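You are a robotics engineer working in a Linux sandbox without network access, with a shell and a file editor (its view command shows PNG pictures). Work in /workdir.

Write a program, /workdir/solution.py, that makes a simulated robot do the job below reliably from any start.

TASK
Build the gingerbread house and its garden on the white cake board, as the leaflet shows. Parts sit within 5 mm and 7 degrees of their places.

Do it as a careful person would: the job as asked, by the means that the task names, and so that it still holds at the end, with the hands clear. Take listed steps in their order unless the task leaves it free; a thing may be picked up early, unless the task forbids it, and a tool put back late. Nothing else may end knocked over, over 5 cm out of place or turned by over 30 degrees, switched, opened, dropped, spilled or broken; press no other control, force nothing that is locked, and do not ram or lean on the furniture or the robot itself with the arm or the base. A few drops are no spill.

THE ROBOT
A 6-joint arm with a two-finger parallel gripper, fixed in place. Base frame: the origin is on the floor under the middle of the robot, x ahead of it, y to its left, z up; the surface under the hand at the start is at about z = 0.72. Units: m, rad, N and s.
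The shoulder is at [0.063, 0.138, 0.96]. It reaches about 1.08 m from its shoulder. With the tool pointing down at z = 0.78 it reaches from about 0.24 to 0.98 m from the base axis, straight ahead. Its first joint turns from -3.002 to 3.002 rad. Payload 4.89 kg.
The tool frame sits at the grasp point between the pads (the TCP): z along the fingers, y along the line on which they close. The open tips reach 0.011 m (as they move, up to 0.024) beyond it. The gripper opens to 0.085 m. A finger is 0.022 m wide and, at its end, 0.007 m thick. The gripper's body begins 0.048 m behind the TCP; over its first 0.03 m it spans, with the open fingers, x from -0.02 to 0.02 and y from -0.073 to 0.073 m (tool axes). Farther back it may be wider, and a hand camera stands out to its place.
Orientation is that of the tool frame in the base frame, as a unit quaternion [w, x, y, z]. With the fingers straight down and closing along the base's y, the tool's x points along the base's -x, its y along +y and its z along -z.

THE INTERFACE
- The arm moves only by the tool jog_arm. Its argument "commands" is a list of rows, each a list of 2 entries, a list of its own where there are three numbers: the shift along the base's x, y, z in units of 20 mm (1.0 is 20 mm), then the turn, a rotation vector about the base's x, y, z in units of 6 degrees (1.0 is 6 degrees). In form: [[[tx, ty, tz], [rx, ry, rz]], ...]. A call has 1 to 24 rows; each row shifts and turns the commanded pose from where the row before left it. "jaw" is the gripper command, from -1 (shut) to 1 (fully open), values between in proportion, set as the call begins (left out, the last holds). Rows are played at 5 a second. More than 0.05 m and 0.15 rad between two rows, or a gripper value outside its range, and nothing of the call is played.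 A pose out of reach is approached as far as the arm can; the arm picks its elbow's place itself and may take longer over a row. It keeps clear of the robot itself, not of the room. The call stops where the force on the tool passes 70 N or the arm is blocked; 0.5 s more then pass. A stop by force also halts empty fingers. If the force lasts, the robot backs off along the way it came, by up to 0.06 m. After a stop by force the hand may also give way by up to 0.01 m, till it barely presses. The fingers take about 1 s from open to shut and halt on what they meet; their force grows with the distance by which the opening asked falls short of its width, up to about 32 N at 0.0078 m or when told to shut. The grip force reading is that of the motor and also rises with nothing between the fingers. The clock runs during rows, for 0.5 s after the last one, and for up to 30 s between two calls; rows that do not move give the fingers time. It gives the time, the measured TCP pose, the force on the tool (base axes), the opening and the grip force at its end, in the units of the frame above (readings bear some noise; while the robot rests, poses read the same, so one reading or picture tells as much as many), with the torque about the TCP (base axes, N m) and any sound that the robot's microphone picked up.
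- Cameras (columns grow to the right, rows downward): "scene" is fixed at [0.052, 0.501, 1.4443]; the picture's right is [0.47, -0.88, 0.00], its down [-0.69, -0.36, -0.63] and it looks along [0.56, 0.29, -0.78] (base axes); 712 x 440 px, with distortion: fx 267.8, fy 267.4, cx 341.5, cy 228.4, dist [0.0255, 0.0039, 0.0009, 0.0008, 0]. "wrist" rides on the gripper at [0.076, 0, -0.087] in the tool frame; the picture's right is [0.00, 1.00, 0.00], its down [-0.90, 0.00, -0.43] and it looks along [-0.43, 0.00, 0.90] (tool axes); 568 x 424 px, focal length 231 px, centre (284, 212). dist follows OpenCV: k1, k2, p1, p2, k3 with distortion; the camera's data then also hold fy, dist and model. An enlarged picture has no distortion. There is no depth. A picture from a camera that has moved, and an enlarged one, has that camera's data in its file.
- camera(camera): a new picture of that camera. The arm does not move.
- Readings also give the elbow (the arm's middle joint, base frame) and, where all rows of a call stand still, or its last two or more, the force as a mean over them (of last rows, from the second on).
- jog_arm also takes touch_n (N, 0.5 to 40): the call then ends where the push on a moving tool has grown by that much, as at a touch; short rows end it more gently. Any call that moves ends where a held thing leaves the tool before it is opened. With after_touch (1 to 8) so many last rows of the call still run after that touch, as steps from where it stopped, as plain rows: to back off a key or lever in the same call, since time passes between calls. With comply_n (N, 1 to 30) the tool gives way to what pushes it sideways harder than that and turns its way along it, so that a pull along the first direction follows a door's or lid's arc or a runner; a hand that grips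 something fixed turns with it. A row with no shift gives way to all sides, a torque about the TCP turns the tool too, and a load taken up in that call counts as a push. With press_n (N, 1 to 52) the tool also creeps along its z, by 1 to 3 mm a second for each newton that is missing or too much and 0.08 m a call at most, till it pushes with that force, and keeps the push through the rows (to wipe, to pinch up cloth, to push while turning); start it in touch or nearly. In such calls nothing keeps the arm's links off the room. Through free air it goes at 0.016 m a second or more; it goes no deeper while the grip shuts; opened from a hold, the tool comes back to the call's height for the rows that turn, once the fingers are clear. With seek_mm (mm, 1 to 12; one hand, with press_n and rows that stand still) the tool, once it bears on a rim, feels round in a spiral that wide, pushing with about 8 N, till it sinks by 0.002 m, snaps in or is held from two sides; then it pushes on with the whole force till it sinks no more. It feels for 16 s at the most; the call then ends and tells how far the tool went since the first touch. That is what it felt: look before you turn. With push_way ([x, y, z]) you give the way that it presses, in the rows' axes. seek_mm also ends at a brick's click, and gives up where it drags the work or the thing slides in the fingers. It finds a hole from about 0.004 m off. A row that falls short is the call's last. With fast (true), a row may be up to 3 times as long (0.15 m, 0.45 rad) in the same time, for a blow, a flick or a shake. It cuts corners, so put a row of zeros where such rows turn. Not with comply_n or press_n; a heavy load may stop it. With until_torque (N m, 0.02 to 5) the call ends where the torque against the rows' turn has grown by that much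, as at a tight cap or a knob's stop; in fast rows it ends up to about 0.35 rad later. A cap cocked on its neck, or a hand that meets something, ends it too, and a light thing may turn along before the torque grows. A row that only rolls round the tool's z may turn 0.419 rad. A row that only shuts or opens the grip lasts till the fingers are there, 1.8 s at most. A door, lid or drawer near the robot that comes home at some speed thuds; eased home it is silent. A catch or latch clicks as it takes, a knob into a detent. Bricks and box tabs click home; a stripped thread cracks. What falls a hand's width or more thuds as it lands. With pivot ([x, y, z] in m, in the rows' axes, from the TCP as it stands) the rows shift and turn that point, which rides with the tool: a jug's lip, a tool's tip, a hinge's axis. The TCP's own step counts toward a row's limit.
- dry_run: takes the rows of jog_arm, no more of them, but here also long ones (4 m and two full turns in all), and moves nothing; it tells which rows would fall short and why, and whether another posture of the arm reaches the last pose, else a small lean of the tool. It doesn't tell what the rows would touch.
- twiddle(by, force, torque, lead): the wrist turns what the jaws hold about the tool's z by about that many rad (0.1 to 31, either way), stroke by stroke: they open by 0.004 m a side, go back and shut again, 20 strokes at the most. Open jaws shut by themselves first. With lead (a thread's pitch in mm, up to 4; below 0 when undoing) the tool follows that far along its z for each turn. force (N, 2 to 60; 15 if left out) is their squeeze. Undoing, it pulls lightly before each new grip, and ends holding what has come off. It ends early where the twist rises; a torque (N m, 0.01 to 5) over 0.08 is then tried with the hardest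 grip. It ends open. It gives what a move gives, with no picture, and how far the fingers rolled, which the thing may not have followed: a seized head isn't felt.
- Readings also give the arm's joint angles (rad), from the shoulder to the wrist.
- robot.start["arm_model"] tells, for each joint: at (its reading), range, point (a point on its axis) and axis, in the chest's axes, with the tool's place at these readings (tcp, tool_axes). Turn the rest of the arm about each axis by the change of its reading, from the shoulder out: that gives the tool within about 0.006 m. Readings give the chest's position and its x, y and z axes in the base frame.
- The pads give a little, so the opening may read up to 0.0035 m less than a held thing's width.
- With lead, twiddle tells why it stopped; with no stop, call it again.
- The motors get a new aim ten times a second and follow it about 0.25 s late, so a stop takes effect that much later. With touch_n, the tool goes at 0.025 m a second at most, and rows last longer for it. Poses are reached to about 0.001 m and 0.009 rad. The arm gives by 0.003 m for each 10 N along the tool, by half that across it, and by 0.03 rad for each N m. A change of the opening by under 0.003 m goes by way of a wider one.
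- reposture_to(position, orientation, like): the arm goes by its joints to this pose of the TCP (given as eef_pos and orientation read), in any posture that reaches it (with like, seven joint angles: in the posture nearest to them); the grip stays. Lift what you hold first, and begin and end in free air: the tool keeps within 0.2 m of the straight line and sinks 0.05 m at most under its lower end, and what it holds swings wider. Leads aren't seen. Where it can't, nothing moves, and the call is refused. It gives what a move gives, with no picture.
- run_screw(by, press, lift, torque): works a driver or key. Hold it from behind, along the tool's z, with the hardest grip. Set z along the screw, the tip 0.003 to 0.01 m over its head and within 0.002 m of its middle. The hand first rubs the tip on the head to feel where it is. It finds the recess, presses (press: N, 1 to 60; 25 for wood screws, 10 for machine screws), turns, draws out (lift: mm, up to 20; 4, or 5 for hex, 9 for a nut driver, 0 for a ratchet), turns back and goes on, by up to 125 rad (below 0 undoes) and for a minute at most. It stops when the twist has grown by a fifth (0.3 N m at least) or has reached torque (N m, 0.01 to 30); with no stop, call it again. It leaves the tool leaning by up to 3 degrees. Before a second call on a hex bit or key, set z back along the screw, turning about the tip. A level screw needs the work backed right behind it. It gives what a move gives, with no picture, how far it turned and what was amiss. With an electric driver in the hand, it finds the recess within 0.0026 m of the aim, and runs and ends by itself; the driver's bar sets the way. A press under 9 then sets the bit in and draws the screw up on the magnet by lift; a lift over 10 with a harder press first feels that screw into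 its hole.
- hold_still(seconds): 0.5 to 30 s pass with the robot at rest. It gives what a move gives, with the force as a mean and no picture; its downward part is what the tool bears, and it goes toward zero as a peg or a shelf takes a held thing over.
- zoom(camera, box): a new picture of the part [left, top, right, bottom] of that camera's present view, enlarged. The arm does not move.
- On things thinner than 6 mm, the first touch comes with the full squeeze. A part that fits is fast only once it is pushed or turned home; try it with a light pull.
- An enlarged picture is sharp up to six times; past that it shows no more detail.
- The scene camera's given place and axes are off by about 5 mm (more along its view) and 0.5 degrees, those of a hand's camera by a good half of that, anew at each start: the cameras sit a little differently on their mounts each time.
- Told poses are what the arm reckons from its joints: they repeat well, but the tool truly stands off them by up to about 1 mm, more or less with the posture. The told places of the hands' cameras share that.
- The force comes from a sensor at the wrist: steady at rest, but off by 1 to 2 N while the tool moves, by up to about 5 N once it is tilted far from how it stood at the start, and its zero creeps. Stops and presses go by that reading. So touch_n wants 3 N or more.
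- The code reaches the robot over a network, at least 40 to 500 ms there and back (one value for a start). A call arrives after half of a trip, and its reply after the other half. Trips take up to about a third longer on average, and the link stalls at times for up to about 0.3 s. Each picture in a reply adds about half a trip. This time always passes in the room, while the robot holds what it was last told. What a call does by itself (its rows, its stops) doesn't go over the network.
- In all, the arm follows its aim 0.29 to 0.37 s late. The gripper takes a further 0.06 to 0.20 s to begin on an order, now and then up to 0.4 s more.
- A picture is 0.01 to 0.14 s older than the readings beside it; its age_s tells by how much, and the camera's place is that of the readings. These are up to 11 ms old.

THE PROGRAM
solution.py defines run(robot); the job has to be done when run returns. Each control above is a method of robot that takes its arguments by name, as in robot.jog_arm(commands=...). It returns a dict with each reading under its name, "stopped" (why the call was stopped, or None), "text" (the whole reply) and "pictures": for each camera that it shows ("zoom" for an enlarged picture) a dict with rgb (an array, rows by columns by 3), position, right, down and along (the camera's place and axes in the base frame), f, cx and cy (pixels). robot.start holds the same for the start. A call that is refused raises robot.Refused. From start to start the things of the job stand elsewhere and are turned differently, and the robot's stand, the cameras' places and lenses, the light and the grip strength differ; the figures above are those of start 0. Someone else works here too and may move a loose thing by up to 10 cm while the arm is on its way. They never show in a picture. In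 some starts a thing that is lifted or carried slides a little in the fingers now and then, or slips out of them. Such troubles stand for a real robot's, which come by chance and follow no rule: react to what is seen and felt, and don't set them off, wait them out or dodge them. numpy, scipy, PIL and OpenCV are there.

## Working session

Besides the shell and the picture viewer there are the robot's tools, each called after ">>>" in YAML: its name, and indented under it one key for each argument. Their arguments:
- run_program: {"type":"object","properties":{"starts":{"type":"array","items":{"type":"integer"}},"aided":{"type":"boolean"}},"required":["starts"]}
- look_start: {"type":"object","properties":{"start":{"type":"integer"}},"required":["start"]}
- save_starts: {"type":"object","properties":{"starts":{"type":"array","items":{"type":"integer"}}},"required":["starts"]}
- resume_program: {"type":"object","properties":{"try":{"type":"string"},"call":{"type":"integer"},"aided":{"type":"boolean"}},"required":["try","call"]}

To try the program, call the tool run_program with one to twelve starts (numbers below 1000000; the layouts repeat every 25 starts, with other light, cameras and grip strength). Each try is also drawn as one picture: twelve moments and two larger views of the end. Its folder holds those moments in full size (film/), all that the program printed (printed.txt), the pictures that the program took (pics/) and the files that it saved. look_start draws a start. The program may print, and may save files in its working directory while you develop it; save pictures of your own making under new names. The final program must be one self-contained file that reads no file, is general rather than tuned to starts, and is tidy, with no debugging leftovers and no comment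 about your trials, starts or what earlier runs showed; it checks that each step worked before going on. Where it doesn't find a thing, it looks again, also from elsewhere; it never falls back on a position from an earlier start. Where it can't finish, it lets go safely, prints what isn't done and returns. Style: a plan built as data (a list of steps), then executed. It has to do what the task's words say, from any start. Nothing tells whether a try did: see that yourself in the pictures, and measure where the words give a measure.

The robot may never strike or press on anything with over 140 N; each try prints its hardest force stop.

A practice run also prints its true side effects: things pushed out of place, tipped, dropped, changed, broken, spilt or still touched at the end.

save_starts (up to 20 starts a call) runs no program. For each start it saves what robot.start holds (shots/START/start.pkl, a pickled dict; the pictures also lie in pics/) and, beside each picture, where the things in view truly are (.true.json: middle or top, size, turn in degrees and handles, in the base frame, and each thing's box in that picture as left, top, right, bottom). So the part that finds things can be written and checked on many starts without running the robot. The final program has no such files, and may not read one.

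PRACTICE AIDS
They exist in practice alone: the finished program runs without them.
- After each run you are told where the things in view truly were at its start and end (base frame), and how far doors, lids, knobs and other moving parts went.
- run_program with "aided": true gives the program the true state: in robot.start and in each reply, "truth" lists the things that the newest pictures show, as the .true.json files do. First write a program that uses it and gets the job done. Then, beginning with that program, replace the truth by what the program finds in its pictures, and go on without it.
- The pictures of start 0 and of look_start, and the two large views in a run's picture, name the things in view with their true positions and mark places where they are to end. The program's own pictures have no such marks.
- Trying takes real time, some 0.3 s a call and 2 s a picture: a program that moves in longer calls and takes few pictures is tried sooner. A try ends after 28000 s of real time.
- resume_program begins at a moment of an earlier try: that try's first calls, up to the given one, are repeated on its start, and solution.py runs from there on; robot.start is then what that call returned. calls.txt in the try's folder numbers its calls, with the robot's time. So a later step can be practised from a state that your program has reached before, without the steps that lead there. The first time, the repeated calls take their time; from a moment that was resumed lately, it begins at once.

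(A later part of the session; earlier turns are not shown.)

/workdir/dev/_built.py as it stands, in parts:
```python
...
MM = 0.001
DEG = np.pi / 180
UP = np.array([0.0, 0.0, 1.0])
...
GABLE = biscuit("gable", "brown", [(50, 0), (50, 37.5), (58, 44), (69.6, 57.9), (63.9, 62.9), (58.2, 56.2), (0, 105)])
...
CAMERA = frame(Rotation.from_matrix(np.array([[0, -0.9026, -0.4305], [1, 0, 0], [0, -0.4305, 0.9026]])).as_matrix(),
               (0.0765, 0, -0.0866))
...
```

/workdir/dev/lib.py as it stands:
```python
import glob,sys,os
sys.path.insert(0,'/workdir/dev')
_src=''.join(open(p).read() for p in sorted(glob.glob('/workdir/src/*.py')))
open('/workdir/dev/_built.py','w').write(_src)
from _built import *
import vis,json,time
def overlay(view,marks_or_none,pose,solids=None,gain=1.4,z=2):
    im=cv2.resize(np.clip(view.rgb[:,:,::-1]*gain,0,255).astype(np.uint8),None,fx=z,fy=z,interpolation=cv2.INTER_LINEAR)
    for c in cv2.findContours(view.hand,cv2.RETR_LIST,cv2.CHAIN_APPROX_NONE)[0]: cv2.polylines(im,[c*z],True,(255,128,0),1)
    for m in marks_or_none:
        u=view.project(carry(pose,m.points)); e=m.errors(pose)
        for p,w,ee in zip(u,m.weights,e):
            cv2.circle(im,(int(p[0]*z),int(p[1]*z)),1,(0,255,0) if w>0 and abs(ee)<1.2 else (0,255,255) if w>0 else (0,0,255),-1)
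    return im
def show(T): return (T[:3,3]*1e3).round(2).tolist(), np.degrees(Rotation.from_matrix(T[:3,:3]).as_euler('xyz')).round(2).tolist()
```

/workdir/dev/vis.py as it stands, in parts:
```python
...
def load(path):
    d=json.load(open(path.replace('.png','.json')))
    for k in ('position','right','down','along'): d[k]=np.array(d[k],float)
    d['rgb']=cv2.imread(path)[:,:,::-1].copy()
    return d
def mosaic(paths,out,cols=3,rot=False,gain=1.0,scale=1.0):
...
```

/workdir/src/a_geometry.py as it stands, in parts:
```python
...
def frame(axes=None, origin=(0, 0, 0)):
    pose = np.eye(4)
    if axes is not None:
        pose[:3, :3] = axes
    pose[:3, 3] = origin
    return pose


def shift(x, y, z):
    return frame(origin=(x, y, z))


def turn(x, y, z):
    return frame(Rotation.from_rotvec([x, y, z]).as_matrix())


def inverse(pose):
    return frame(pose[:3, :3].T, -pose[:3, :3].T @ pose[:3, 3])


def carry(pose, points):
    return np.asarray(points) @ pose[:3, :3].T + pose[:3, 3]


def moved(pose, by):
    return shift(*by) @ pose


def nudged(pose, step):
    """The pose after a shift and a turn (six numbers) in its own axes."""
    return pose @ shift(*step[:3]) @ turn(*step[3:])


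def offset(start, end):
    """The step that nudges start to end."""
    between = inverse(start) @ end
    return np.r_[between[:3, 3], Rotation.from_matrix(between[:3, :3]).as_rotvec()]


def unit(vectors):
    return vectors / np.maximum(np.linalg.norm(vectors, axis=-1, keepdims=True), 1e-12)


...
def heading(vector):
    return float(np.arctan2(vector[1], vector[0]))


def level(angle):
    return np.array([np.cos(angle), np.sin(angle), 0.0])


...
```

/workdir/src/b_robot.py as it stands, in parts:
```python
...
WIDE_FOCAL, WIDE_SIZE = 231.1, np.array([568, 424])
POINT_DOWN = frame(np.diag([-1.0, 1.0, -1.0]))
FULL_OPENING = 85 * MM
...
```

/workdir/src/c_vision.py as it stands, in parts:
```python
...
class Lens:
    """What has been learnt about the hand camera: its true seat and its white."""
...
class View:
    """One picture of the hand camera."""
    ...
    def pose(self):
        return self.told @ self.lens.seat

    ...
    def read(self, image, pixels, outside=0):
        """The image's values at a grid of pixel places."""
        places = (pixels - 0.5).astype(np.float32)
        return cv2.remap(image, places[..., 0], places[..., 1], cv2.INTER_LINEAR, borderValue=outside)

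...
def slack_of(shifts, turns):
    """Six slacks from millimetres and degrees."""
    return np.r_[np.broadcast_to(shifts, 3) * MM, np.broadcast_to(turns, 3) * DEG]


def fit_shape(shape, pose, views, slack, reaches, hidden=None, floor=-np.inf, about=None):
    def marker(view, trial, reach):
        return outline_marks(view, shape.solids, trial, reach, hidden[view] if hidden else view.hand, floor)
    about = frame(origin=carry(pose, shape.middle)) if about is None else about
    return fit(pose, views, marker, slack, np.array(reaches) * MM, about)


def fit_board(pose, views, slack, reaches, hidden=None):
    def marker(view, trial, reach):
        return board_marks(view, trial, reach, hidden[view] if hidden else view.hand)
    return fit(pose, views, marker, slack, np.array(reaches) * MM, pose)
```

View /workdir/start0/pics/000_scene.png

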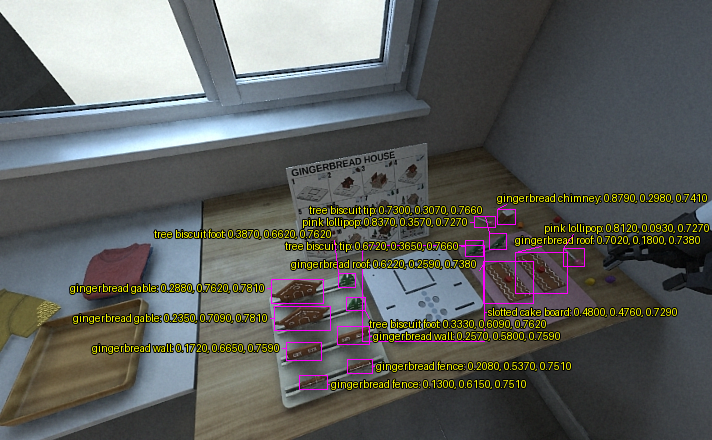

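```bash
cd /workdir; cat show_truth.py; ls shots/0 shots/0/pics; python3 - <<'E'
import json,glob
for p in sorted(glob.glob('shots/0/pics/*.true.json')):
    d=json.load(open(p)); print(p)
    for t in (d if isinstance(d,list) else d.get('things',d)): print('  ',t)
E
cat dev/vis.py; cat dev/t1.py; ls runs/006_start0 runs/008_start25 runs/008_start25/pics; cat solution.py | tail -40
```

```text
import json,pickle,sys
import numpy as np
for s in range(25):
    try: st=pickle.load(open(f'shots/{s}/start.pkl','rb'))
    except: continue
    T={}
    for c in ('scene','wrist'):
        for t in json.load(open(f'shots/{s}/pics/000_{c}.true.json'))['things']:
            T[(t['name'],tuple(t['centre']))]=t
    print('START',s,'eef',st['eef_pos'],st['orientation'],'chest',st['chest position'],'sh',st['arm_model']['point'][1])
    for c,p in st['pictures'].items(): print('  ',c,p['position'],p['along'],p['f'],p['rgb'].shape,p.get('dist'),p.get('model'))
    if len(sys.argv)>1:
      for k in sorted(T): 
        t=T[k]; print('     ',t['name'],t['centre'],t['size'],t['yaw'],t['tilt'],t['foot_top_z'])
shots/0:
pics
start.pkl

shots/0/pics:
000_scene.json
000_scene.png
000_scene.true.json
000_wrist.json
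000_wrist.png
000_wrist.true.json
shots/0/pics/000_scene.true.json
   {'name': 'slotted cake board', 'centre': [0.48, 0.476, 0.729], 'size': [0.28, 0.22, 0.018], 'yaw': -43.0, 'tilt': 0, 'foot_top_z': [0.72, 0.738], 'box': [362, 245, 484, 341]}
   {'name': 'gingerbread gable', 'centre': [0.235, 0.709, 0.781], 'size': [0.139, 0.006, 0.105], 'yaw': -45.0, 'tilt': 0, 'foot_top_z': [0.729, 0.834], 'box': [274, 306, 330, 330]}
   {'name': 'gingerbread wall', 'centre': [0.172, 0.665, 0.759], 'size': [0.078, 0.006, 0.06], 'yaw': -45.0, 'tilt': 0, 'foot_top_z': [0.729, 0.789], 'box': [286, 342, 321, 360]}
   {'name': 'gingerbread roof', 'centre': [0.622, 0.259, 0.738], 'size': [0.074, 0.12, 0.019], 'yaw': -45.0, 'tilt': 0, 'foot_top_z': [0.729, 0.748], 'box': [483, 261, 533, 303]}
   {'name': 'gingerbread fence', 'centre': [0.13, 0.615, 0.751], 'size': [0.06, 0.006, 0.044], 'yaw': -45.0, 'tilt': 0, 'foot_top_z': [0.729, 0.773], 'box': [299, 375, 327, 389]}
   {'name': 'tree biscuit foot', 'centre': [0.333, 0.609, 0.762], 'size': [0.05, 0.006, 0.067], 'yaw': -45.0, 'tilt': 0, 'foot_top_z': [0.729, 0.796], 'box': [346, 297, 365, 310]}
   {'name': 'tree biscuit tip', 'centre': [0.672, 0.365, 0.766], 'size': [0.05, 0.006, 0.075], 'yaw': -45.0, 'tilt': 0, 'foot_top_z': [0.729, 0.804], 'box': [465, 240, 483, 256]}
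   {'name': 'pink lollipop', 'centre': [0.837, 0.357, 0.727], 'size': [0.023, 0.023, 0.072], 'yaw': -18.0, 'tilt': 82, 'foot_top_z': [0.709, 0.745], 'box': [474, 216, 495, 227]}
   {'name': 'gingerbread gable', 'centre': [0.288, 0.762, 0.781], 'size': [0.139, 0.006, 0.105], 'yaw': -45.0, 'tilt': 0, 'foot_top_z': [0.729, 0.834], 'box': [271, 279, 323, 303]}
   {'name': 'gingerbread wall', 'centre': [0.257, 0.58, 0.759], 'size': [0.078, 0.006, 0.06], 'yaw': -45.0, 'tilt': 0, 'foot_top_z': [0.729, 0.789], 'box': [337, 326, 369, 344]}
   {'name': 'gingerbread roof', 'centre': [0.702, 0.18, 0.738], 'size': [0.074, 0.12, 0.019], 'yaw': -45.0, 'tilt': 0, 'foot_top_z': [0.729, 0.748], 'box': [515, 252, 567, 293]}
   {'name': 'gingerbread fence', 'centre': [0.208, 0.537, 0.751], 'size': [0.06, 0.006, 0.044], 'yaw': -45.0, 'tilt': 0, 'foot_top_z': [0.729, 0.773], 'box': [347, 359, 372, 373]}
   {'name': 'tree biscuit foot', 'centre': [0.387, 0.662, 0.762], 'size': [0.05, 0.006, 0.067], 'yaw': -45.0, 'tilt': 0, 'foot_top_z': [0.729, 0.796], 'box': [338, 273, 355, 287]}
   {'name': 'tree biscuit tip', 'centre': [0.73, 0.307, 0.766], 'size': [0.05, 0.006, 0.075], 'yaw': -45.0, 'tilt': 0, 'foot_top_z': [0.729, 0.804], 'box': [489, 233, 506, 249]}
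   {'name': 'pink lollipop', 'centre': [0.812, 0.093, 0.727], 'size': [0.023, 0.023, 0.072], 'yaw': -56.0, 'tilt': 82, 'foot_top_z': [0.709, 0.745], 'box': [563, 248, 584, 266]}
   {'name': 'gingerbread chimney', 'centre': [0.879, 0.298, 0.741], 'size': [0.035, 0.023, 0.043], 'yaw': 143.0, 'tilt': 0, 'foot_top_z': [0.72, 0.763], 'box': [497, 209, 515, 224]}
shots/0/pics/000_wrist.true.json
   {'name': 'slotted cake board', 'centre': [0.48, 0.476, 0.729], 'size': [0.28, 0.22, 0.018], 'yaw': -43.0, 'tilt': 0, 'foot_top_z': [0.72, 0.738], 'box': [427, 0, 568, 213]}
   {'name': 'gingerbread gable', 'centre': [0.235, 0.709, 0.781], 'size': [0.139, 0.006, 0.105], 'yaw': -45.0, 'tilt': 0, 'foot_top_z': [0.729, 0.834]}
   {'name': 'gingerbread wall', 'centre': [0.172, 0.665, 0.759], 'size': [0.078, 0.006, 0.06], 'yaw': -45.0, 'tilt': 0, 'foot_top_z': [0.729, 0.789]}
   {'name': 'gingerbread roof', 'centre': [0.622, 0.259, 0.738], 'size': [0.074, 0.12, 0.019], 'yaw': -45.0, 'tilt': 0, 'foot_top_z': [0.729, 0.748], 'box': [333, 147, 422, 234]}
   {'name': 'gingerbread fence', 'centre': [0.13, 0.615, 0.751], 'size': [0.06, 0.006, 0.044], 'yaw': -45.0, 'tilt': 0, 'foot_top_z': [0.729, 0.773]}
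   {'name': 'tree biscuit foot', 'centre': [0.333, 0.609, 0.762], 'size': [0.05, 0.006, 0.067], 'yaw': -45.0, 'tilt': 0, 'foot_top_z': [0.729, 0.796]}
   {'name': 'tree biscuit tip', 'centre': [0.672, 0.365, 0.766], 'size': [0.05, 0.006, 0.075], 'yaw': -45.0, 'tilt': 0, 'foot_top_z': [0.729, 0.804], 'box': [426, 214, 473, 251]}
   {'name': 'pink lollipop', 'centre': [0.837, 0.357, 0.727], 'size': [0.023, 0.023, 0.072], 'yaw': -18.0, 'tilt': 82, 'foot_top_z': [0.709, 0.745]}
   {'name': 'gingerbread gable', 'centre': [0.288, 0.762, 0.781], 'size': [0.139, 0.006, 0.105], 'yaw': -45.0, 'tilt': 0, 'foot_top_z': [0.729, 0.834]}
   {'name': 'gingerbread wall', 'centre': [0.257, 0.58, 0.759], 'size': [0.078, 0.006, 0.06], 'yaw': -45.0, 'tilt': 0, 'foot_top_z': [0.729, 0.789]}
   {'name': 'gingerbread roof', 'centre': [0.702, 0.18, 0.738], 'size': [0.074, 0.12, 0.019], 'yaw': -45.0, 'tilt': 0, 'foot_top_z': [0.729, 0.748], 'box': [279, 201, 362, 273]}
   {'name': 'gingerbread fence', 'centre': [0.208, 0.537, 0.751], 'size': [0.06, 0.006, 0.044], 'yaw': -45.0, 'tilt': 0, 'foot_top_z': [0.729, 0.773]}
   {'name': 'tree biscuit foot', 'centre': [0.387, 0.662, 0.762], 'size': [0.05, 0.006, 0.067], 'yaw': -45.0, 'tilt': 0, 'foot_top_z': [0.729, 0.796]}
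   {'name': 'tree biscuit tip', 'centre': [0.73, 0.307, 0.766], 'size': [0.05, 0.006, 0.075], 'yaw': -45.0, 'tilt': 0, 'foot_top_z': [0.729, 0.804], 'box': [397, 246, 418, 278]}
   {'name': 'pink lollipop', 'centre': [0.812, 0.093, 0.727], 'size': [0.023, 0.023, 0.072], 'yaw': -56.0, 'tilt': 82, 'foot_top_z': [0.709, 0.745], 'box': [255, 275, 282, 299]}
   {'name': 'gingerbread chimney', 'centre': [0.879, 0.298, 0.741], 'size': [0.035, 0.023, 0.043], 'yaw': 143.0, 'tilt': 0, 'foot_top_z': [0.72, 0.763], 'box': [363, 305, 390, 338]}
import json,numpy as np,cv2,glob,os
def load(path):
    d=json.load(open(path.replace('.png','.json')))
    for k in ('position','right','down','along'): d[k]=np.array(d[k],float)
    d['rgb']=cv2.imread(path)[:,:,::-1].copy()
    return d
def mosaic(paths,out,cols=3,rot=False,gain=1.0,scale=1.0):
    ims=[cv2.imread(p) if isinstance(p,str) else p for p in paths]
    if rot: ims=[cv2.rotate(i,cv2.ROTATE_180) for i in ims]
    if scale!=1: ims=[cv2.resize(i,None,fx=scale,fy=scale,interpolation=cv2.INTER_CUBIC if scale>1 else cv2.INTER_AREA) for i in ims]
    h=max(i.shape[0] for i in ims); w=max(i.shape[1] for i in ims)
    rows=(len(ims)+cols-1)//cols
    W=np.zeros((rows*h,cols*w,3),np.uint8)
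    for k,i in enumerate(ims):
        W[(k//cols)*h:(k//cols)*h+i.shape[0],(k%cols)*w:(k%cols)*w+i.shape[1]]=np.clip(i*float(gain),0,255)
    cv2.imwrite(out,W)
def proj(d,P):
    q=np.asarray(P)-d['position']; z=q@d['along']
    return np.stack([d['cx']+d['f']*(q@d['right'])/z, d['cy']+d['f']*(q@d['down'])/z],-1)
def rectify(d,o,ex,ey,xr,yr,res,off=-0.5):
    xs=np.arange(xr[0],xr[1],res); ys=np.arange(yr[1],yr[0],-res)
    P=o+xs[None,:,None]*ex+ys[:,None,None]*ey
    uv=(proj(d,P)+off).astype(np.float32)
    return cv2.remap(d['rgb'][:,:,::-1],uv[...,0],uv[...,1],cv2.INTER_CUBIC)
def grid(im,xr,yr,res,step=0.01):
    im=im.copy(); g=im.copy()
    for x in np.arange(np.ceil(xr[0]/step)*step,xr[1],step):
        c=int(round((x-xr[0])/res)); cv2.line(g,(c,0),(c,im.shape[0]),(0,255,255),1); cv2.putText(im,'%d'%round(x*1e3),(c+1,12),0,0.4,(0,0,255),1)
    for y in np.arange(np.ceil(yr[0]/step)*step,yr[1],step):
        c=int(round((yr[1]-y)/res)); cv2.line(g,(0,c),(im.shape[1],c),(0,255,255),1); cv2.putText(im,'%d'%round(y*1e3),(0,c-1),0,0.4,(0,0,255),1)
    return cv2.addWeighted(im,0.7,g,0.3,0)
from scipy.spatial.transform import Rotation as Rot
H0=np.array([-2.74,1.34,-2.04,1.58,2.87,1.59])/1e3
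def corrected(p,h=H0):
    v=load(p); R=np.c_[v['right'],v['down'],v['along']]
    v['position']=v['position']+R@h[:3]; R=R@Rot.from_rotvec(h[3:]).as_matrix()
    v['right'],v['down'],v['along']=R.T
    return v
from lib import *
lens=Lens(); lens.seat=nudged(np.eye(4),vis.H0); lens.white=np.array([-0.22,0.2])
z=sorted(glob.glob('runs/006_start0/pics/*zoom.png'))
V=[View(vis.load(p),lens,0.085) for p in z]
print(tint_of(V[2].rgb[100:140,60:100].mean((0,1)))); lens.white=tint_of(V[2].rgb[100:140,60:100].mean((0,1)))
t=time.time(); f=fit_board(shift(.481,.476,.738)@turn(0,0,-43*DEG),V[:6],slack_of(3,1),(3,1,.4)); print(show(f.pose),f.share,f.count,f.doubt*1e3,time.time()-t)
ims=[]
def at(x,y,z,yaw): return shift(x,y,z)@turn(0,0,yaw*DEG)
L=[(FENCE,at(.13,.615,.729,-45)),(WALL,at(.172,.665,.729,-45)),(GABLE,at(.235,.709,.729,-45)),(FOOT,at(.333,.609,.729,-45)),(TIP,at(.672,.365,.729,-45)),
(ROOF,at(.622,.259,.729,-45)),(LOLLIPOP,None),(CHIMNEY,at(.879,.298,.72,143)),None,(GUMDROPS['red'],at(.959,.139,.72,0))]
for k,e in enumerate(L):
    if e is None: continue
    sh,T=e; vs=V[18+2*k:20+2*k]
    if T is None:
        a=vs[1].on_plane(np.array([568-(2097-1704),424-263.]),0.7315); b=vs[1].on_plane(np.array([568-(1824-1704),424-138.]),0.7225)
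        T=shift(*a)@swing(UP,a-b)@shift(0,0,-0.0605)
    t=time.time(); f=fit_shape(sh,T,vs,slack_of(3,3),(3,1.5,.7,.4),floor=0.741 if sh.flat else -1)
    print(sh.name,show(f.pose),round(f.share,2),f.count,(f.doubt*1e3).round(2),round(time.time()-t,2))
    ims.append(overlay(vs[0],outline_marks(vs[0],sh.solids,f.pose,5,vs[0].hand,0.741 if sh.flat else -1),f.pose))
vis.mosaic(ims,'pics/m.png',3,True,scale=0.6)
runs/006_start0:
calls.txt
film
film.png
pics
printed.txt
solution.py

runs/008_start25:
calls.txt
film
film.png
pics
printed.txt
solution.py
truth.json

runs/008_start25/pics:
000_scene.json
000_scene.png
000_wrist.json
000_wrist.png
003_wrist.json
003_wrist.png
006_zoom.json
006_zoom.png
008_zoom.json
008_zoom.png
011_zoom.json
011_zoom.png
013_zoom.json
013_zoom.png
015_zoom.json
015_zoom.png
018_zoom.json
018_zoom.png
        R=Rz(az)@Rot.from_rotvec([0,-pitch,0]).as_matrix()@DOWN
        return s.move(np.array(target)-a*dist-R@CAM_P,R)
    def save(s,rep,name):
        pickle.dump(rep,open(f'{name}.pkl','wb'))
    def proj(s,P):
        R=quat_R(s.last['orientation']); c=np.array(s.last['eef_pos'])+R@CAM_P
        d=R.T@(np.array(P)-c); z=d@CAM_A
        return 284+231.1*d[1]/z, 212+231.1*(d@np.array([-0.903,0,-0.43]))/z, z
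    def zoomat(s,P,width):
        x,y,z=s.proj(P); w=max(231.1*width/z,568/6); h=w*424/568
        x=np.clip(x,w/2,568-w/2); y=np.clip(y,h/2,424-h/2)
        return s.r.zoom(camera='wrist',box=[float(x-w/2),float(y-h/2),float(x+w/2),float(y+h/2)])
def uv(u,v,z): return np.array([(u+v)/2**.5,(v-u)/2**.5,z])
def ik(p,R):
    z=R[:,2]; W=np.array(p)-0.2421*z-[0.06,0,0.96]; r=np.hypot(W[0],W[1])
    q1=np.arctan2(W[1],W[0])-np.arcsin(0.134/r); rh=np.array([np.cos(q1),np.sin(q1),0]); t=np.array([-rh[1],rh[0],0])
    e=np.cross(z,t); e/=np.linalg.norm(e); w=W-0.1*e; a,b=w@rh,w[2]; d=np.hypot(a,b)
    c=(d*d-0.425**2-0.392**2)/(2*0.425*0.392); q4=np.arccos(np.clip(c,-1,1))
    q2=np.arctan2(a,b)-np.arctan2(0.392*np.sin(q4),0.425+0.392*np.cos(q4))
    phi=np.arctan2(-e[2],e@rh)
    return np.array([q1,q2,0,q4,q2+q4-phi,np.arccos(z@t),np.arctan2(np.cross(-e,R[:,0])@z,-e@R[:,0])])
import json
def run(robot):
    a=Arm(robot); q=np.pi/4
    az=np.arctan2(a.p[1],a.p[0]-0.06)
    T={}
    def keep(r):
        for t in r['truth']: T[(t['name'],tuple(t['centre']))]=t
    keep(robot.start)
    a.move([a.p[0],a.p[1],1.12])
    el=np.radians(65); c=np.array([0.06+0.36*np.cos(az),0.36*np.sin(az),1.27]); d=np.array([np.cos(az)*np.cos(el),np.sin(az)*np.cos(el),-np.sin(el)])
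    a.look(c+0.5*d,0.5,az,el); keep(robot.camera(camera='wrist'))
    B=np.array([t for t in T.values() if 'cake' in t['name']][0]['centre'])
    el=np.radians(72)
    for u in (-0.35,-0.15,0.05,0.24,0.40):
        a.look(B+uv(u,0.03,0),0.43,q,el)
        keep(robot.zoom(camera='wrist',box=[95,20,473,302]))
    a.look(B+uv(0,0.24,0.05),0.42,q,np.radians(50))
    keep(robot.zoom(camera='wrist',box=[120,60,448,305]))
    json.dump(list(T.values()),open('truth.json','w'))
```

```bash
cd /workdir; python3 - <<'E'
import sys; sys.path.insert(0,'dev')
import vis,glob
z=sorted(glob.glob('runs/006_start0/pics/*zoom.png'))
vis.mosaic([z[i] for i in (18,20,22,24,26,28,30,32,36)],'pics/m.png',3,True,gain=1.4,scale=0.85)
vis.mosaic(['runs/008_start25/pics/018_zoom.png'],'pics/m2.png',1,True,gain=1.3,scale=2)
E
```

```text
(no output)
```

View /workdir/pics/m.png

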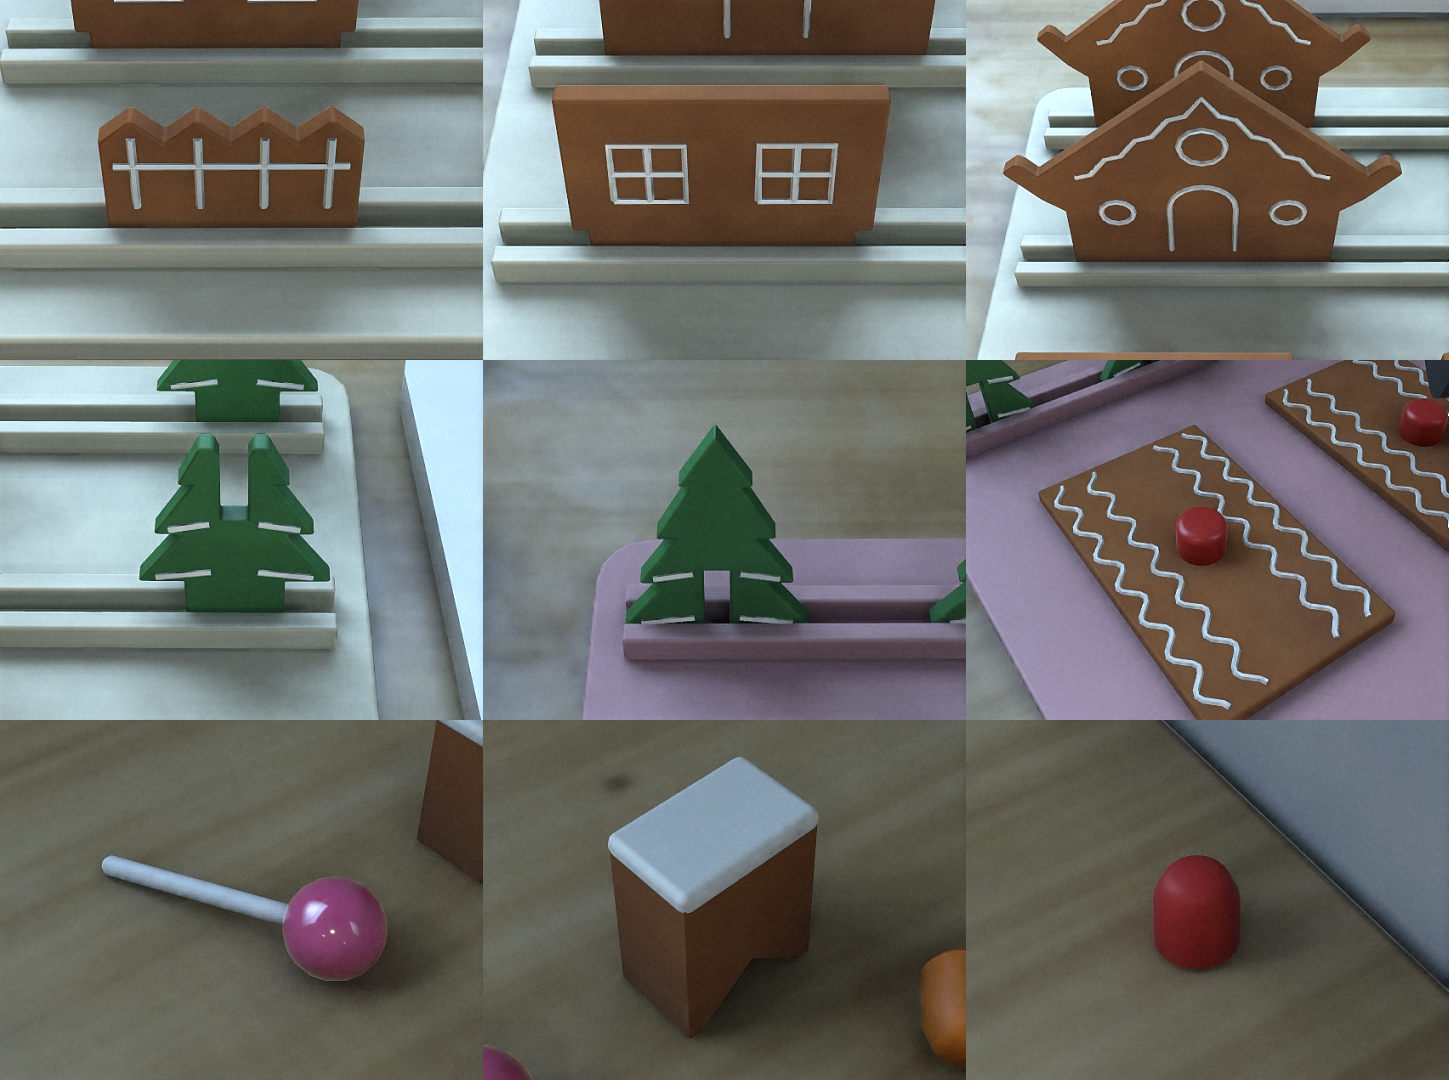

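View /workdir/pics/m2.png

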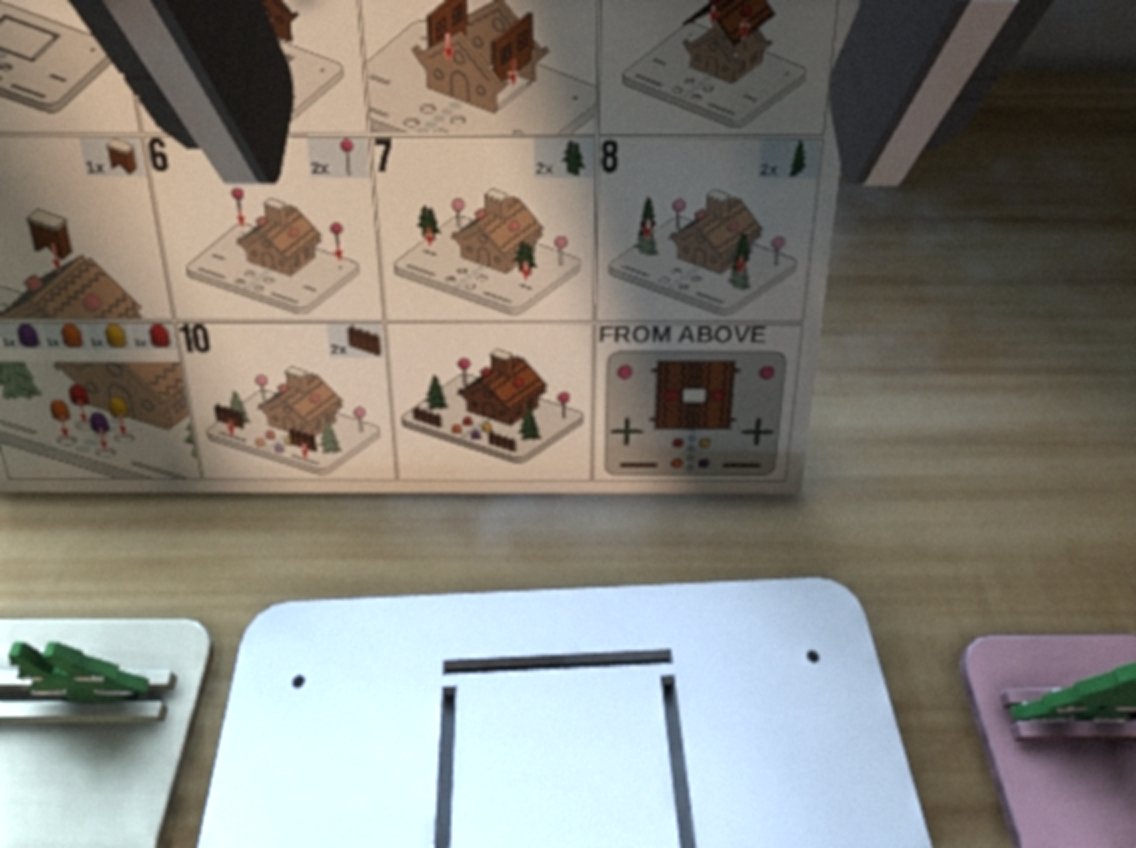

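```bash
cd /workdir; python3 - <<'E'
import pickle,numpy as np,sys
sys.path.insert(0,'dev')
from lib import *
for s in range(0,25,3):
    st=pickle.load(open(f'shots/{s}/start.pkl','rb')); q=st['orientation']
    T=frame(Rotation.from_quat([*q[1:],q[0]]).as_matrix(),st['eef_pos']); p=st['pictures']['wrist']
    C=frame(np.c_[p['right'],p['down'],p['along']],p['position'])
    print(s,st['eef_pos'],st['chest position'],np.round(st['arm_model']['point'][0],4),(offset(CAMERA,inverse(T)@C)*1e3).round(1),p['f'],p['rgb'].shape)
print(st['arm_model']); print(st.keys())
E
head -c 1500 runs/007_start0/calls.txt
```

```text
0 [0.5749, 0.121, 0.9645] [0.0, 0.0002, 0.96] [0.06 0.   0.  ] [ 0.   0.5  0.4  0.4  1.3 -1.5] 231.1 (424, 568, 3)
3 [0.2654, 0.3702, 1.0354] [0.0, -0.0, 0.96] [0.06 0.   0.  ] [-0.6  0.1  0.1  1.   0.3  0.1] 231.1 (424, 568, 3)
6 [0.2091, 0.4245, 1.0402] [0.0001, -0.0001, 0.9599] [0.06 0.   0.  ] [ 0.5  0.4  0.1  0.5  1.9 -0.9] 231.1 (424, 568, 3)
9 [0.5108, 0.2305, 0.9769] [0.0001, -0.0001, 0.96] [0.06 0.   0.  ] [ 0.9 -0.7  0.   1.3  0.1  0.1] 231.1 (424, 568, 3)
12 [0.2986, 0.509, 0.9639] [-0.0, -0.0, 0.9601] [0.06 0.   0.  ] [ 0.2  0.1 -0.   1.6  1.4  0.1] 231.1 (424, 568, 3)
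15 [0.036, 0.47, 1.0023] [-0.0001, -0.0002, 0.96] [0.06 0.   0.  ] [ 0.4 -0.2 -0.3 -0.1  0.4  1.9] 231.1 (424, 568, 3)
18 [0.2192, 0.4061, 0.9783] [-0.0, -0.0, 0.96] [0.06 0.   0.  ] [ 0.1  0.5  0.3 -0.7 -0.7 -0.9] 231.1 (424, 568, 3)
21 [0.3706, 0.3087, 1.0006] [0.0001, -0.0, 0.9599] [0.06 0.   0.  ] [-0.5  0.3 -0.   1.   0.5  1.6] 231.1 (424, 568, 3)
24 [0.5407, 0.2743, 1.0586] [0.0001, -0.0, 0.96] [0.06 0.   0.  ] [ 0.8  0.2 -0.2  1.2 -0.9  0.7] 231.1 (424, 568, 3)
{'at': [0.27402, 0.12619, 0.0, 1.65195, 1.77709, 1.57097, 0.27262], 'range': [[-2.96706, 2.96706], [-1.65806, 1.95477], [0.0, 0.0], [0.03491, 2.86234], [-1.15192, 4.76475], [-2.96706, 2.96706], [-3.05433, 3.05433]], 'point': [[0.06, 0.0, 0.0], [0.0227, 0.1329, 0.0], [0.0227, 0.1329, 0.0], [0.1096, 0.0212, 0.4216], [0.4789, 0.125, 0.341], [0.4445, 0.2472, 0.341], [0.5407, 0.2743, 0.2409]], 'axis': [[0.0, 0.0, 1.0], [-0.2705, 0.9627, 0.0], [0.0, 0.0, 0.0], [-0.2705, 0.9627, 0.0], [0.2705, -0.9627, 0.0], [-0.9627, -0.2705, 0.0009], [-0.0009, -0.0005, -1.0]], 'slides': [False, False, False, False, False, False, False], 'tcp': [0.5406, 0.2742, 0.0988], 'tool_axes': [[-1.0, -0.0013, 0.0009], [-0.0013, 1.0, -0.0005], [-0.0009, -0.0005, -1.0]]}
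dict_keys(['stopped', 'text', 'clock', 'eef_pos', 'orientation', 'contact_force', 'torque', 'opening', 'finger_force', 'joint angles', 'elbow', 'chest position', 'chest axes', 'pictures', 'arm_model'])
1 2.0 s jog_arm
2 4.5 s jog_arm
3 4.8 s zoom
4 5.3 s zoom
5 5.7 s zoom
6 8.0 s jog_arm
7 8.3 s zoom
8 8.8 s zoom
9 9.2 s zoom
10 12.5 s jog_arm
11 12.8 s zoom
12 13.3 s zoom
13 13.7 s zoom
14 19.1 s jog_arm
15 19.5 s zoom
16 19.9 s zoom
17 20.4 s zoom
18 23.7 s jog_arm
19 24.0 s zoom
20 24.5 s zoom
21 24.9 s zoom
22 26.2 s jog_arm
23 26.5 s camera
24 28.2 s jog_arm
25 28.6 s camera
26 29.1 s zoom
27 29.5 s zoom
28 31.8 s jog_arm
29 32.1 s camera
30 32.5 s zoom
31 33.0 s zoom
32 35.1 s jog_arm
33 35.5 s camera
34 36.0 s zoom
35 38.1 s jog_arm
36 38.5 s camera
37 39.0 s zoom
38 40.9 s jog_arm
39 41.2 s camera
40 41.7 s zoom
41 43.0 s jog_arm
42 44.1 s jog_arm
43 45.2 s jog_arm
44 46.4 s jog_arm
45 47.6 s jog_arm
46 48.8 s jog_arm
47 50.0 s jog_arm
48 51.1 s jog_arm
49 52.2 s jog_arm
50 53.3 s jog_arm
51 54.5 s jog_arm
52 55.6 s jog_arm
53 56.8 s jog_arm
54 57.9 s jog_arm
55 59.0 s jog_arm
56 60.2 s jog_arm
57 61.3 s jog_arm
58 62.5 s jog_arm
59 63.6 s jog_arm
60 64.8 s jog_arm
61 66.0 s jog_arm
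62 67.1 s jog_arm
63 68.2 s jog_arm
64 69.3 s jog_arm
65 70.4 s jog_arm
66 71.6 s jog_arm
67 72.7 s jog_arm
68 73.8 s jog_arm
69 75.0 s jog_arm
70 76.1 s jog_arm
71 77.9 s hold_still
72 80.6 s jog_arm
73 82.7 s jog_arm
74 84.2 s jog_arm
75 84.5 s zoom
76 87.0 s jog_arm
77 88.5 s jog_arm
78 88.9 s zoom
79 92.5 s jog_arm
80 94.0 s jog_arm
81 94.4 s zoom
82 96.8 s jog_arm
83 98.4 s jog_arm
84 98.7 s zoom
85 102.4 s jog_arm
86 105.9 s jog_arm
87 108.8 s jog_arm
88 109.1 s zoom
89 110.5 s jog
```

```bash
cd /workdir; cat >> src/b_robot.py <<'E'


AXIS, SHOULDER_HIGH = np.array([0.06, 0.0, 0.0]), 0.96
UPPER_ARM, FOREARM, SIDEWAYS, WRIST, HAND = 0.425, 0.392, 0.134, 0.1, 0.2421
JOINT_RANGE = np.array([(-2.9, 2.9), (-1.6, 1.9), (0.25, 2.6), (-1.05, 4.6), (0.5, 2.64), (-2.93, 2.93)])


def skeleton(joints):
    """The tool's pose at six joint angles, and the chain of joints from the shoulder to the hand."""
    base, shoulder, elbow, pitch, yaw, roll = joints
    ahead, side = level(base), level(base + np.pi / 2)
    chain = [AXIS + SHOULDER_HIGH * UP]
    for length, lean in ((UPPER_ARM, shoulder), (FOREARM, shoulder + elbow)):
        chain.append(chain[-1] + length * (np.sin(lean) * ahead + np.cos(lean) * UP))
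    droop = shoulder + elbow - pitch
    link = np.cos(droop) * ahead - np.sin(droop) * UP
    chain += [chain[-1] + SIDEWAYS * side, chain[-1] + SIDEWAYS * side + WRIST * link]
    z = np.cos(yaw) * side + np.sin(yaw) * np.cross(side, link)
    x = -np.cos(roll) * link - np.sin(roll) * np.cross(z, link)
    return frame(np.column_stack([x, np.cross(z, x), z]), chain[-1] + HAND * z), np.array(chain)


def joints_for(tool):
    """The six joint angles that reach a pose with the elbow up, or None."""
    x, z = tool[:3, 0], tool[:3, 2]
    hub = tool[:3, 3] - HAND * z - AXIS - SHOULDER_HIGH * UP
    out = np.hypot(*hub[:2])
    if out < 2 * SIDEWAYS:
        return None
    base = heading(hub) - np.arcsin(SIDEWAYS / out)
    ahead, side = level(base), level(base + np.pi / 2)
    link = unit(np.cross(z, side))
    far, high = (hub - WRIST * link) @ ahead, hub[2] - WRIST * link[2]
    elbow = np.arccos(np.clip((far ** 2 + high ** 2 - UPPER_ARM ** 2 - FOREARM ** 2) / (2 * UPPER_ARM * FOREARM), -1, 1))
    shoulder = np.arctan2(far, high) - np.arctan2(FOREARM * np.sin(elbow), UPPER_ARM + FOREARM * np.cos(elbow))
    joints = np.array([base, shoulder, elbow, shoulder + elbow - np.arctan2(-link[2], link @ ahead),
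                       np.arccos(np.clip(z @ side, -1, 1)), np.arctan2(np.cross(x, link) @ z, -link @ x)])
    return joints if ((joints > JOINT_RANGE[:, 0]) & (joints < JOINT_RANGE[:, 1])).all() else None
E
cat > src/d_arm.py <<'E'


# ---------------------------------------------------------------- moving

JAW_FOR_OPENING = ([0, 4.8 * MM, 21.8 * MM, 42.2 * MM, FULL_OPENING], [-1, -0.86, -0.5, 0, 1])


def step_between(start, end):
    """The shift and the turn from one pose to another, in the base's axes."""
    return np.r_[end[:3, 3] - start[:3, 3], Rotation.from_matrix(end[:3, :3] @ start[:3, :3].T).as_rotvec()]


def stepped(pose, step):
    return frame(turn(*step[3:])[:3, :3] @ pose[:3, :3], pose[:3, 3] + step[:3])


def line(start, end, stride=0.04, twist=0.12):
    """Poses on the straight way, the start left out."""
    step = step_between(start, end)
    count = int(max(np.linalg.norm(step[:3]) / stride, np.linalg.norm(step[3:]) / twist) * 0.999) + 1
    return [stepped(start, step * k / count) for k in range(1, count + 1)]


def sweep(start, end, stride=0.04, twist=0.12):
    """Poses on the way that turns all joints evenly, the start left out."""
    first, last = joints_for(start), joints_for(end)
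    if first is None or last is None:
        return line(start, end, stride, twist)
    count = len(line(start, end, stride, twist))
    while True:
        poses = [skeleton(joints)[0] for joints in np.linspace(first, last, count + 1)]
        steps = np.array([step_between(a, b) for a, b in zip(poses, poses[1:])])
        over = max(np.linalg.norm(steps[:, :3], axis=1).max() / stride, np.linalg.norm(steps[:, 3:], axis=1).max() / twist)
        if over <= 1:
            return poses[1:]
        count = int(count * over) + 1


class Arm:
    """The robot, with the pose that it was last told to take (aim) and its last readings."""

    def __init__(self, robot):
        self.robot, self.lens = robot, Lens()
        self.note(robot.start)
        self.aim = self.pose

    def note(self, reply):
        w, x, y, z = reply["orientation"]
        self.pose = frame(Rotation.from_quat([x, y, z, w]).as_matrix(), reply["eef_pos"])
        self.opening, self.stopped, self.reply = reply["opening"], reply["stopped"], reply
        self.force = np.array(reply.get("mean force", reply["contact_force"]))

    def follow(self, poses, **options):
        """Goes through the poses; returns why it stopped short, or None."""
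        for first in range(0, len(poses), 24):
            part = poses[first:first + 24]
            steps = [step_between(a, b) for a, b in zip([self.aim] + part, part)]
            rows = [[(step[:3] / 0.02).tolist(), (step[3:] / (6 * DEG)).tolist()] for step in steps]
            self.note(self.robot.jog_arm(commands=rows, **options))
            self.aim = self.pose if self.stopped else part[-1]
            if self.stopped:
                break
        return self.stopped

    def go(self, pose, stride=0.04, twist=0.12, **options):
        return self.follow(line(self.aim, pose, stride, twist), **options)

    def grip(self, opening):
        self.follow([self.aim], jaw=float(np.interp(opening, *JAW_FOR_OPENING)))

    def picture(self, points=None, margin=1.15):
        """A picture, enlarged so that it holds those points."""
        if points is None:
            return View(self.robot.camera(camera="wrist")["pictures"]["wrist"], self.lens, self.opening)
        seen = carry(inverse(self.pose @ CAMERA @ self.lens.seat), points)
        pixels = np.clip(WIDE_SIZE / 2 + WIDE_FOCAL * seen[:, :2] / np.maximum(seen[:, 2:], 0.01), 0, WIDE_SIZE)
        half = WIDE_SIZE / 2 * np.clip((np.ptp(pixels, axis=0) / WIDE_SIZE).max() * margin, 1 / 6, 0.999)
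        middle = np.clip((pixels.min(0) + pixels.max(0)) / 2, half, WIDE_SIZE - half)
        reply = self.robot.zoom(camera="wrist", box=np.r_[middle - half, middle + half].tolist())
        return View(reply["pictures"]["zoom"], self.lens, self.opening)


def looking(target, distance, bearing, dip):
    """The tool's pose at which the camera looks at a point, along that bearing and so far below the horizon."""
    along = np.cos(dip) * level(bearing) - np.sin(dip) * UP
    right = level(bearing + np.pi / 2)
    return frame(np.column_stack([right, np.cross(along, right), along]), target - distance * along) @ inverse(CAMERA)
E
cat > dev/mk.sh <<'E'
#!/bin/bash
# mk.sh exp.py : solution.py = src + experiment
cd /workdir; cat src/*.py "$@" > solution.py; python3 -c "import ast;ast.parse(open('/workdir/solution.py').read())"
E
chmod +x dev/mk.sh
cat > dev/exp_common.py <<'E'


import json, pickle
LOG=open('log.txt','w')
def log(*a):
    print(*a,file=LOG); LOG.flush()
def at(x,y,z,yaw): return shift(x,y,z)@turn(0,0,yaw*DEG)
def r3(v,k=1e3,n=2): return (np.asarray(v)*k).round(n).tolist()
def shw(T): return r3(T[:3,3]), np.degrees(Rotation.from_matrix(T[:3,:3]).as_euler('xyz')).round(2).tolist()
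def start0(robot):
    arm=Arm(robot); arm.lens.seat=nudged(np.eye(4),np.array([-2.74,1.34,-2.04,1.58,2.87,1.59])/1e3); arm.lens.white=np.array([-0.22,0.2])
    return arm
def hop(arm,pose,z=1.0):
    a=moved(arm.aim,(0,0,max(0,z-arm.aim[2,3]))); b=moved(pose,(0,0,max(0,z-pose[2,3])))
    s=arm.follow(line(arm.aim,a)+sweep(a,b)+line(b,pose))
    if s: log('hop stopped',s)
def exact(view): return view.told@inverse(CAMERA)
E
cat > dev/exp1.py <<'E'

def run(robot):
    arm=start0(robot); B=at(.481,.476,.738,-43); q=45*DEG
    vs=[]
    for b,d in ((q-0.4,1.15),(q+0.5,1.15)):
        hop(arm,looking(carry(B,[0,0.03,0]),0.25,b,d)); vs.append(arm.picture(carry(B,[[-.06,-.02,0],[.06,.09,0],[.06,-.02,0],[-.06,.09,0]])))
    f=fit_board(B,vs,slack_of(3,1),(3,1,.4)); B=f.pose; log('board',shw(B),f.share)
    G=at(.235,.709,.729,-45); vs=[]
    for b in (q-0.5,q+0.3):
        hop(arm,looking(carry(G,GABLE.middle),0.24,b,0.95)); vs.append(arm.picture(carry(G,GABLE.corners)))
    f=fit_shape(GABLE,G,vs,slack_of(3,3),(3,1.5,.7,.4),floor=0.741); G=f.pose; log('gable',shw(G),f.share)
    grasp=shift(0,0,0.105-0.04+0.024)@POINT_DOWN
    hop(arm,moved(G@grasp,(0,0,.05))); arm.grip(0.025); arm.go(G@grasp,0.01); log('pre',r3(offset(arm.aim,arm.pose)),arm.force)
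    arm.grip(0); log(arm.reply['text'])
    def held(H,tag):
        v=arm.picture(carry(arm.pose@H,[[-.07,0,.058],[-.03,0.01,.08],[0,-0.01,.1]])); T=exact(v)
        f=fit_shape(GABLE,T@H,[v],slack_of(2,1),(2,1,.4),about=T); log(tag,'held',r3(offset(inverse(grasp),inverse(T)@f.pose)),f.share,f.count,r3(f.doubt))
        return inverse(T)@f.pose
    H=held(inverse(arm.pose)@G,'gripped')
    arm.go(moved(arm.aim,(0,0,.03)),0.01); H=held(H,'lifted')
    slot=B@shift(0,-.008,0)
    hop(arm,moved(slot,(0,0,.03))@inverse(H),0.97); H=held(H,'over')
    goal=moved(slot,(0,0,.003))@inverse(H)
    # repeatability of a descent, and of a corrected one
    aim=goal
    for k in range(6):
        arm.go(moved(aim,(0,0,.015)),0.01); arm.go(aim,0.005 if k<4 else 0.002)
        e=offset(moved(slot,(0,0,.003)),arm.pose@H); log('descent',k,r3(e),arm.force)
        if k>=1: aim=stepped(aim,step_between(arm.pose,goal))
    v=arm.picture(carry(slot,[[-.06,-.02,0],[-.03,.05,0]]))
    arm.go(moved(arm.aim,(0,0,-.02)),0.002,touch_n=4); log(arm.reply['text']); log('after',r3(offset(slot,arm.pose@H)))
    arm.follow([arm.aim]*3); log(arm.reply['text']); log('after',r3(offset(slot,arm.pose@H)))
    v=arm.picture(carry(slot,[[-.06,-.02,0],[-.03,.05,0]]))
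    if offset(slot,arm.pose@H)[2]>-0.003:
        arm.follow([arm.aim]*3,press_n=6,seek_mm=2); log(arm.reply['text']); log('after',r3(offset(slot,arm.pose@H)))
        v=arm.picture(carry(slot,[[-.06,-.02,0],[-.03,.05,0]]))
    H=held(H,'end')
    arm.grip(0.025); arm.go(moved(arm.aim,(0,0,.06)))
    hop(arm,looking(carry(B,[0,0.0,0.03]),0.25,q,0.9)); arm.picture(carry(slot,GABLE.corners))
E
dev/mk.sh dev/exp_common.py dev/exp1.py; cd dev; python3 - <<'E'
from lib import *
j=np.array([0.27402, 0.12619, 1.65195, 1.77709, 1.57097, 0.27262]); T,c=skeleton(j); print(T.round(4),joints_for(T))
j=np.array([0.27402, 0.12619, 1.65195, 1.2, 1.1, -2.27262]); T,c=skeleton(j); print(joints_for(T))
print(show(looking(np.array([.5,0,.72]),.3,0,1.1257)))
E
```

```text
[[-1.0000e+00 -1.4000e-03 -1.0000e-03  5.4060e-01]
 [-1.4000e-03  1.0000e+00 -5.0000e-04  2.7420e-01]
 [ 1.0000e-03 -4.0000e-04 -1.0000e+00  1.0587e+00]
 [ 0.0000e+00  0.0000e+00  0.0000e+00  1.0000e+00]] [0.27402 0.12619 1.65195 1.77709 1.57097 0.27262]
[ 0.27402  0.12619  1.65195  1.2      1.1     -2.27262]
([447.34, -0.0, 904.17], [180.0, 0.0, 180.0])
```

>>> run_program:
  starts: [0]

```text
start 0: the program ran to its end; ended at 70 s after 38 calls; force stops 0; side effects: gb gable0 broken; picture: runs/009_start0/film.png
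truly, at the start (base frame, m): slotted cake board middle [0.48, 0.476, 0.729], turned -43.0 degrees; gingerbread gable middle [0.235, 0.709, 0.781], turned -45.0 degrees; gingerbread wall middle [0.172, 0.665, 0.759], turned -45.0 degrees; gingerbread roof middle [0.622, 0.259, 0.738], turned -45.0 degrees; gingerbread fence middle [0.13, 0.615, 0.751], turned -45.0 degrees; tree biscuit foot middle [0.333, 0.609, 0.762], turned -45.0 degrees; tree biscuit tip middle [0.672, 0.365, 0.766], turned -45.0 degrees; pink lollipop middle [0.837, 0.357, 0.727], turned -18.0 degrees; gingerbread gable middle [0.288, 0.762, 0.781], turned -45.0 degrees; gingerbread wall middle [0.257, 0.58, 0.759], turned -45.0 degrees; gingerbread roof middle [0.702, 0.18, 0.738], turned -45.0 degrees; gingerbread fence middle [0.208, 0.537, 0.751], turned -45.0 degrees; tree biscuit foot middle [0.387, 0.662, 0.762], turned -45.0 degrees; tree biscuit tip middle [0.73, 0.307, 0.766], turned -45.0 degrees; pink lollipop middle [0.812, 0.093, 0.727], turned -56.0 degrees; gingerbread chimney middle [0.879, 0.298, 0.741], turned 143.0 degrees
truly, at the end (base frame, m): slotted cake board middle [0.48, 0.476, 0.729], turned -43.0 degrees; gingerbread gable middle [-6.718, -5.303, -59.948], turned -45.0 degrees; gingerbread wall middle [0.172, 0.665, 0.759], turned -45.0 degrees; gingerbread roof middle [0.622, 0.259, 0.738], turned -45.0 degrees; gingerbread fence middle [0.13, 0.615, 0.751], turned -45.0 degrees; tree biscuit foot middle [0.333, 0.609, 0.762], turned -45.0 degrees; tree biscuit tip middle [0.672, 0.365, 0.766], turned -45.0 degrees; pink lollipop middle [0.837, 0.357, 0.727], turned -18.0 degrees; gingerbread gable middle [0.288, 0.762, 0.781], turned -45.0 degrees;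 gingerbread wall middle [0.257, 0.58, 0.759], turned -45.0 degrees; gingerbread roof middle [0.702, 0.18, 0.738], turned -45.0 degrees; gingerbread fence middle [0.208, 0.537, 0.751], turned -45.0 degrees; tree biscuit foot middle [0.387, 0.662, 0.763], turned -45.0 degrees; tree biscuit tip middle [0.73, 0.307, 0.766], turned -45.0 degrees; pink lollipop middle [0.812, 0.093, 0.727], turned -56.0 degrees; gingerbread chimney middle [0.879, 0.298, 0.741], turned 143.0 degrees
```

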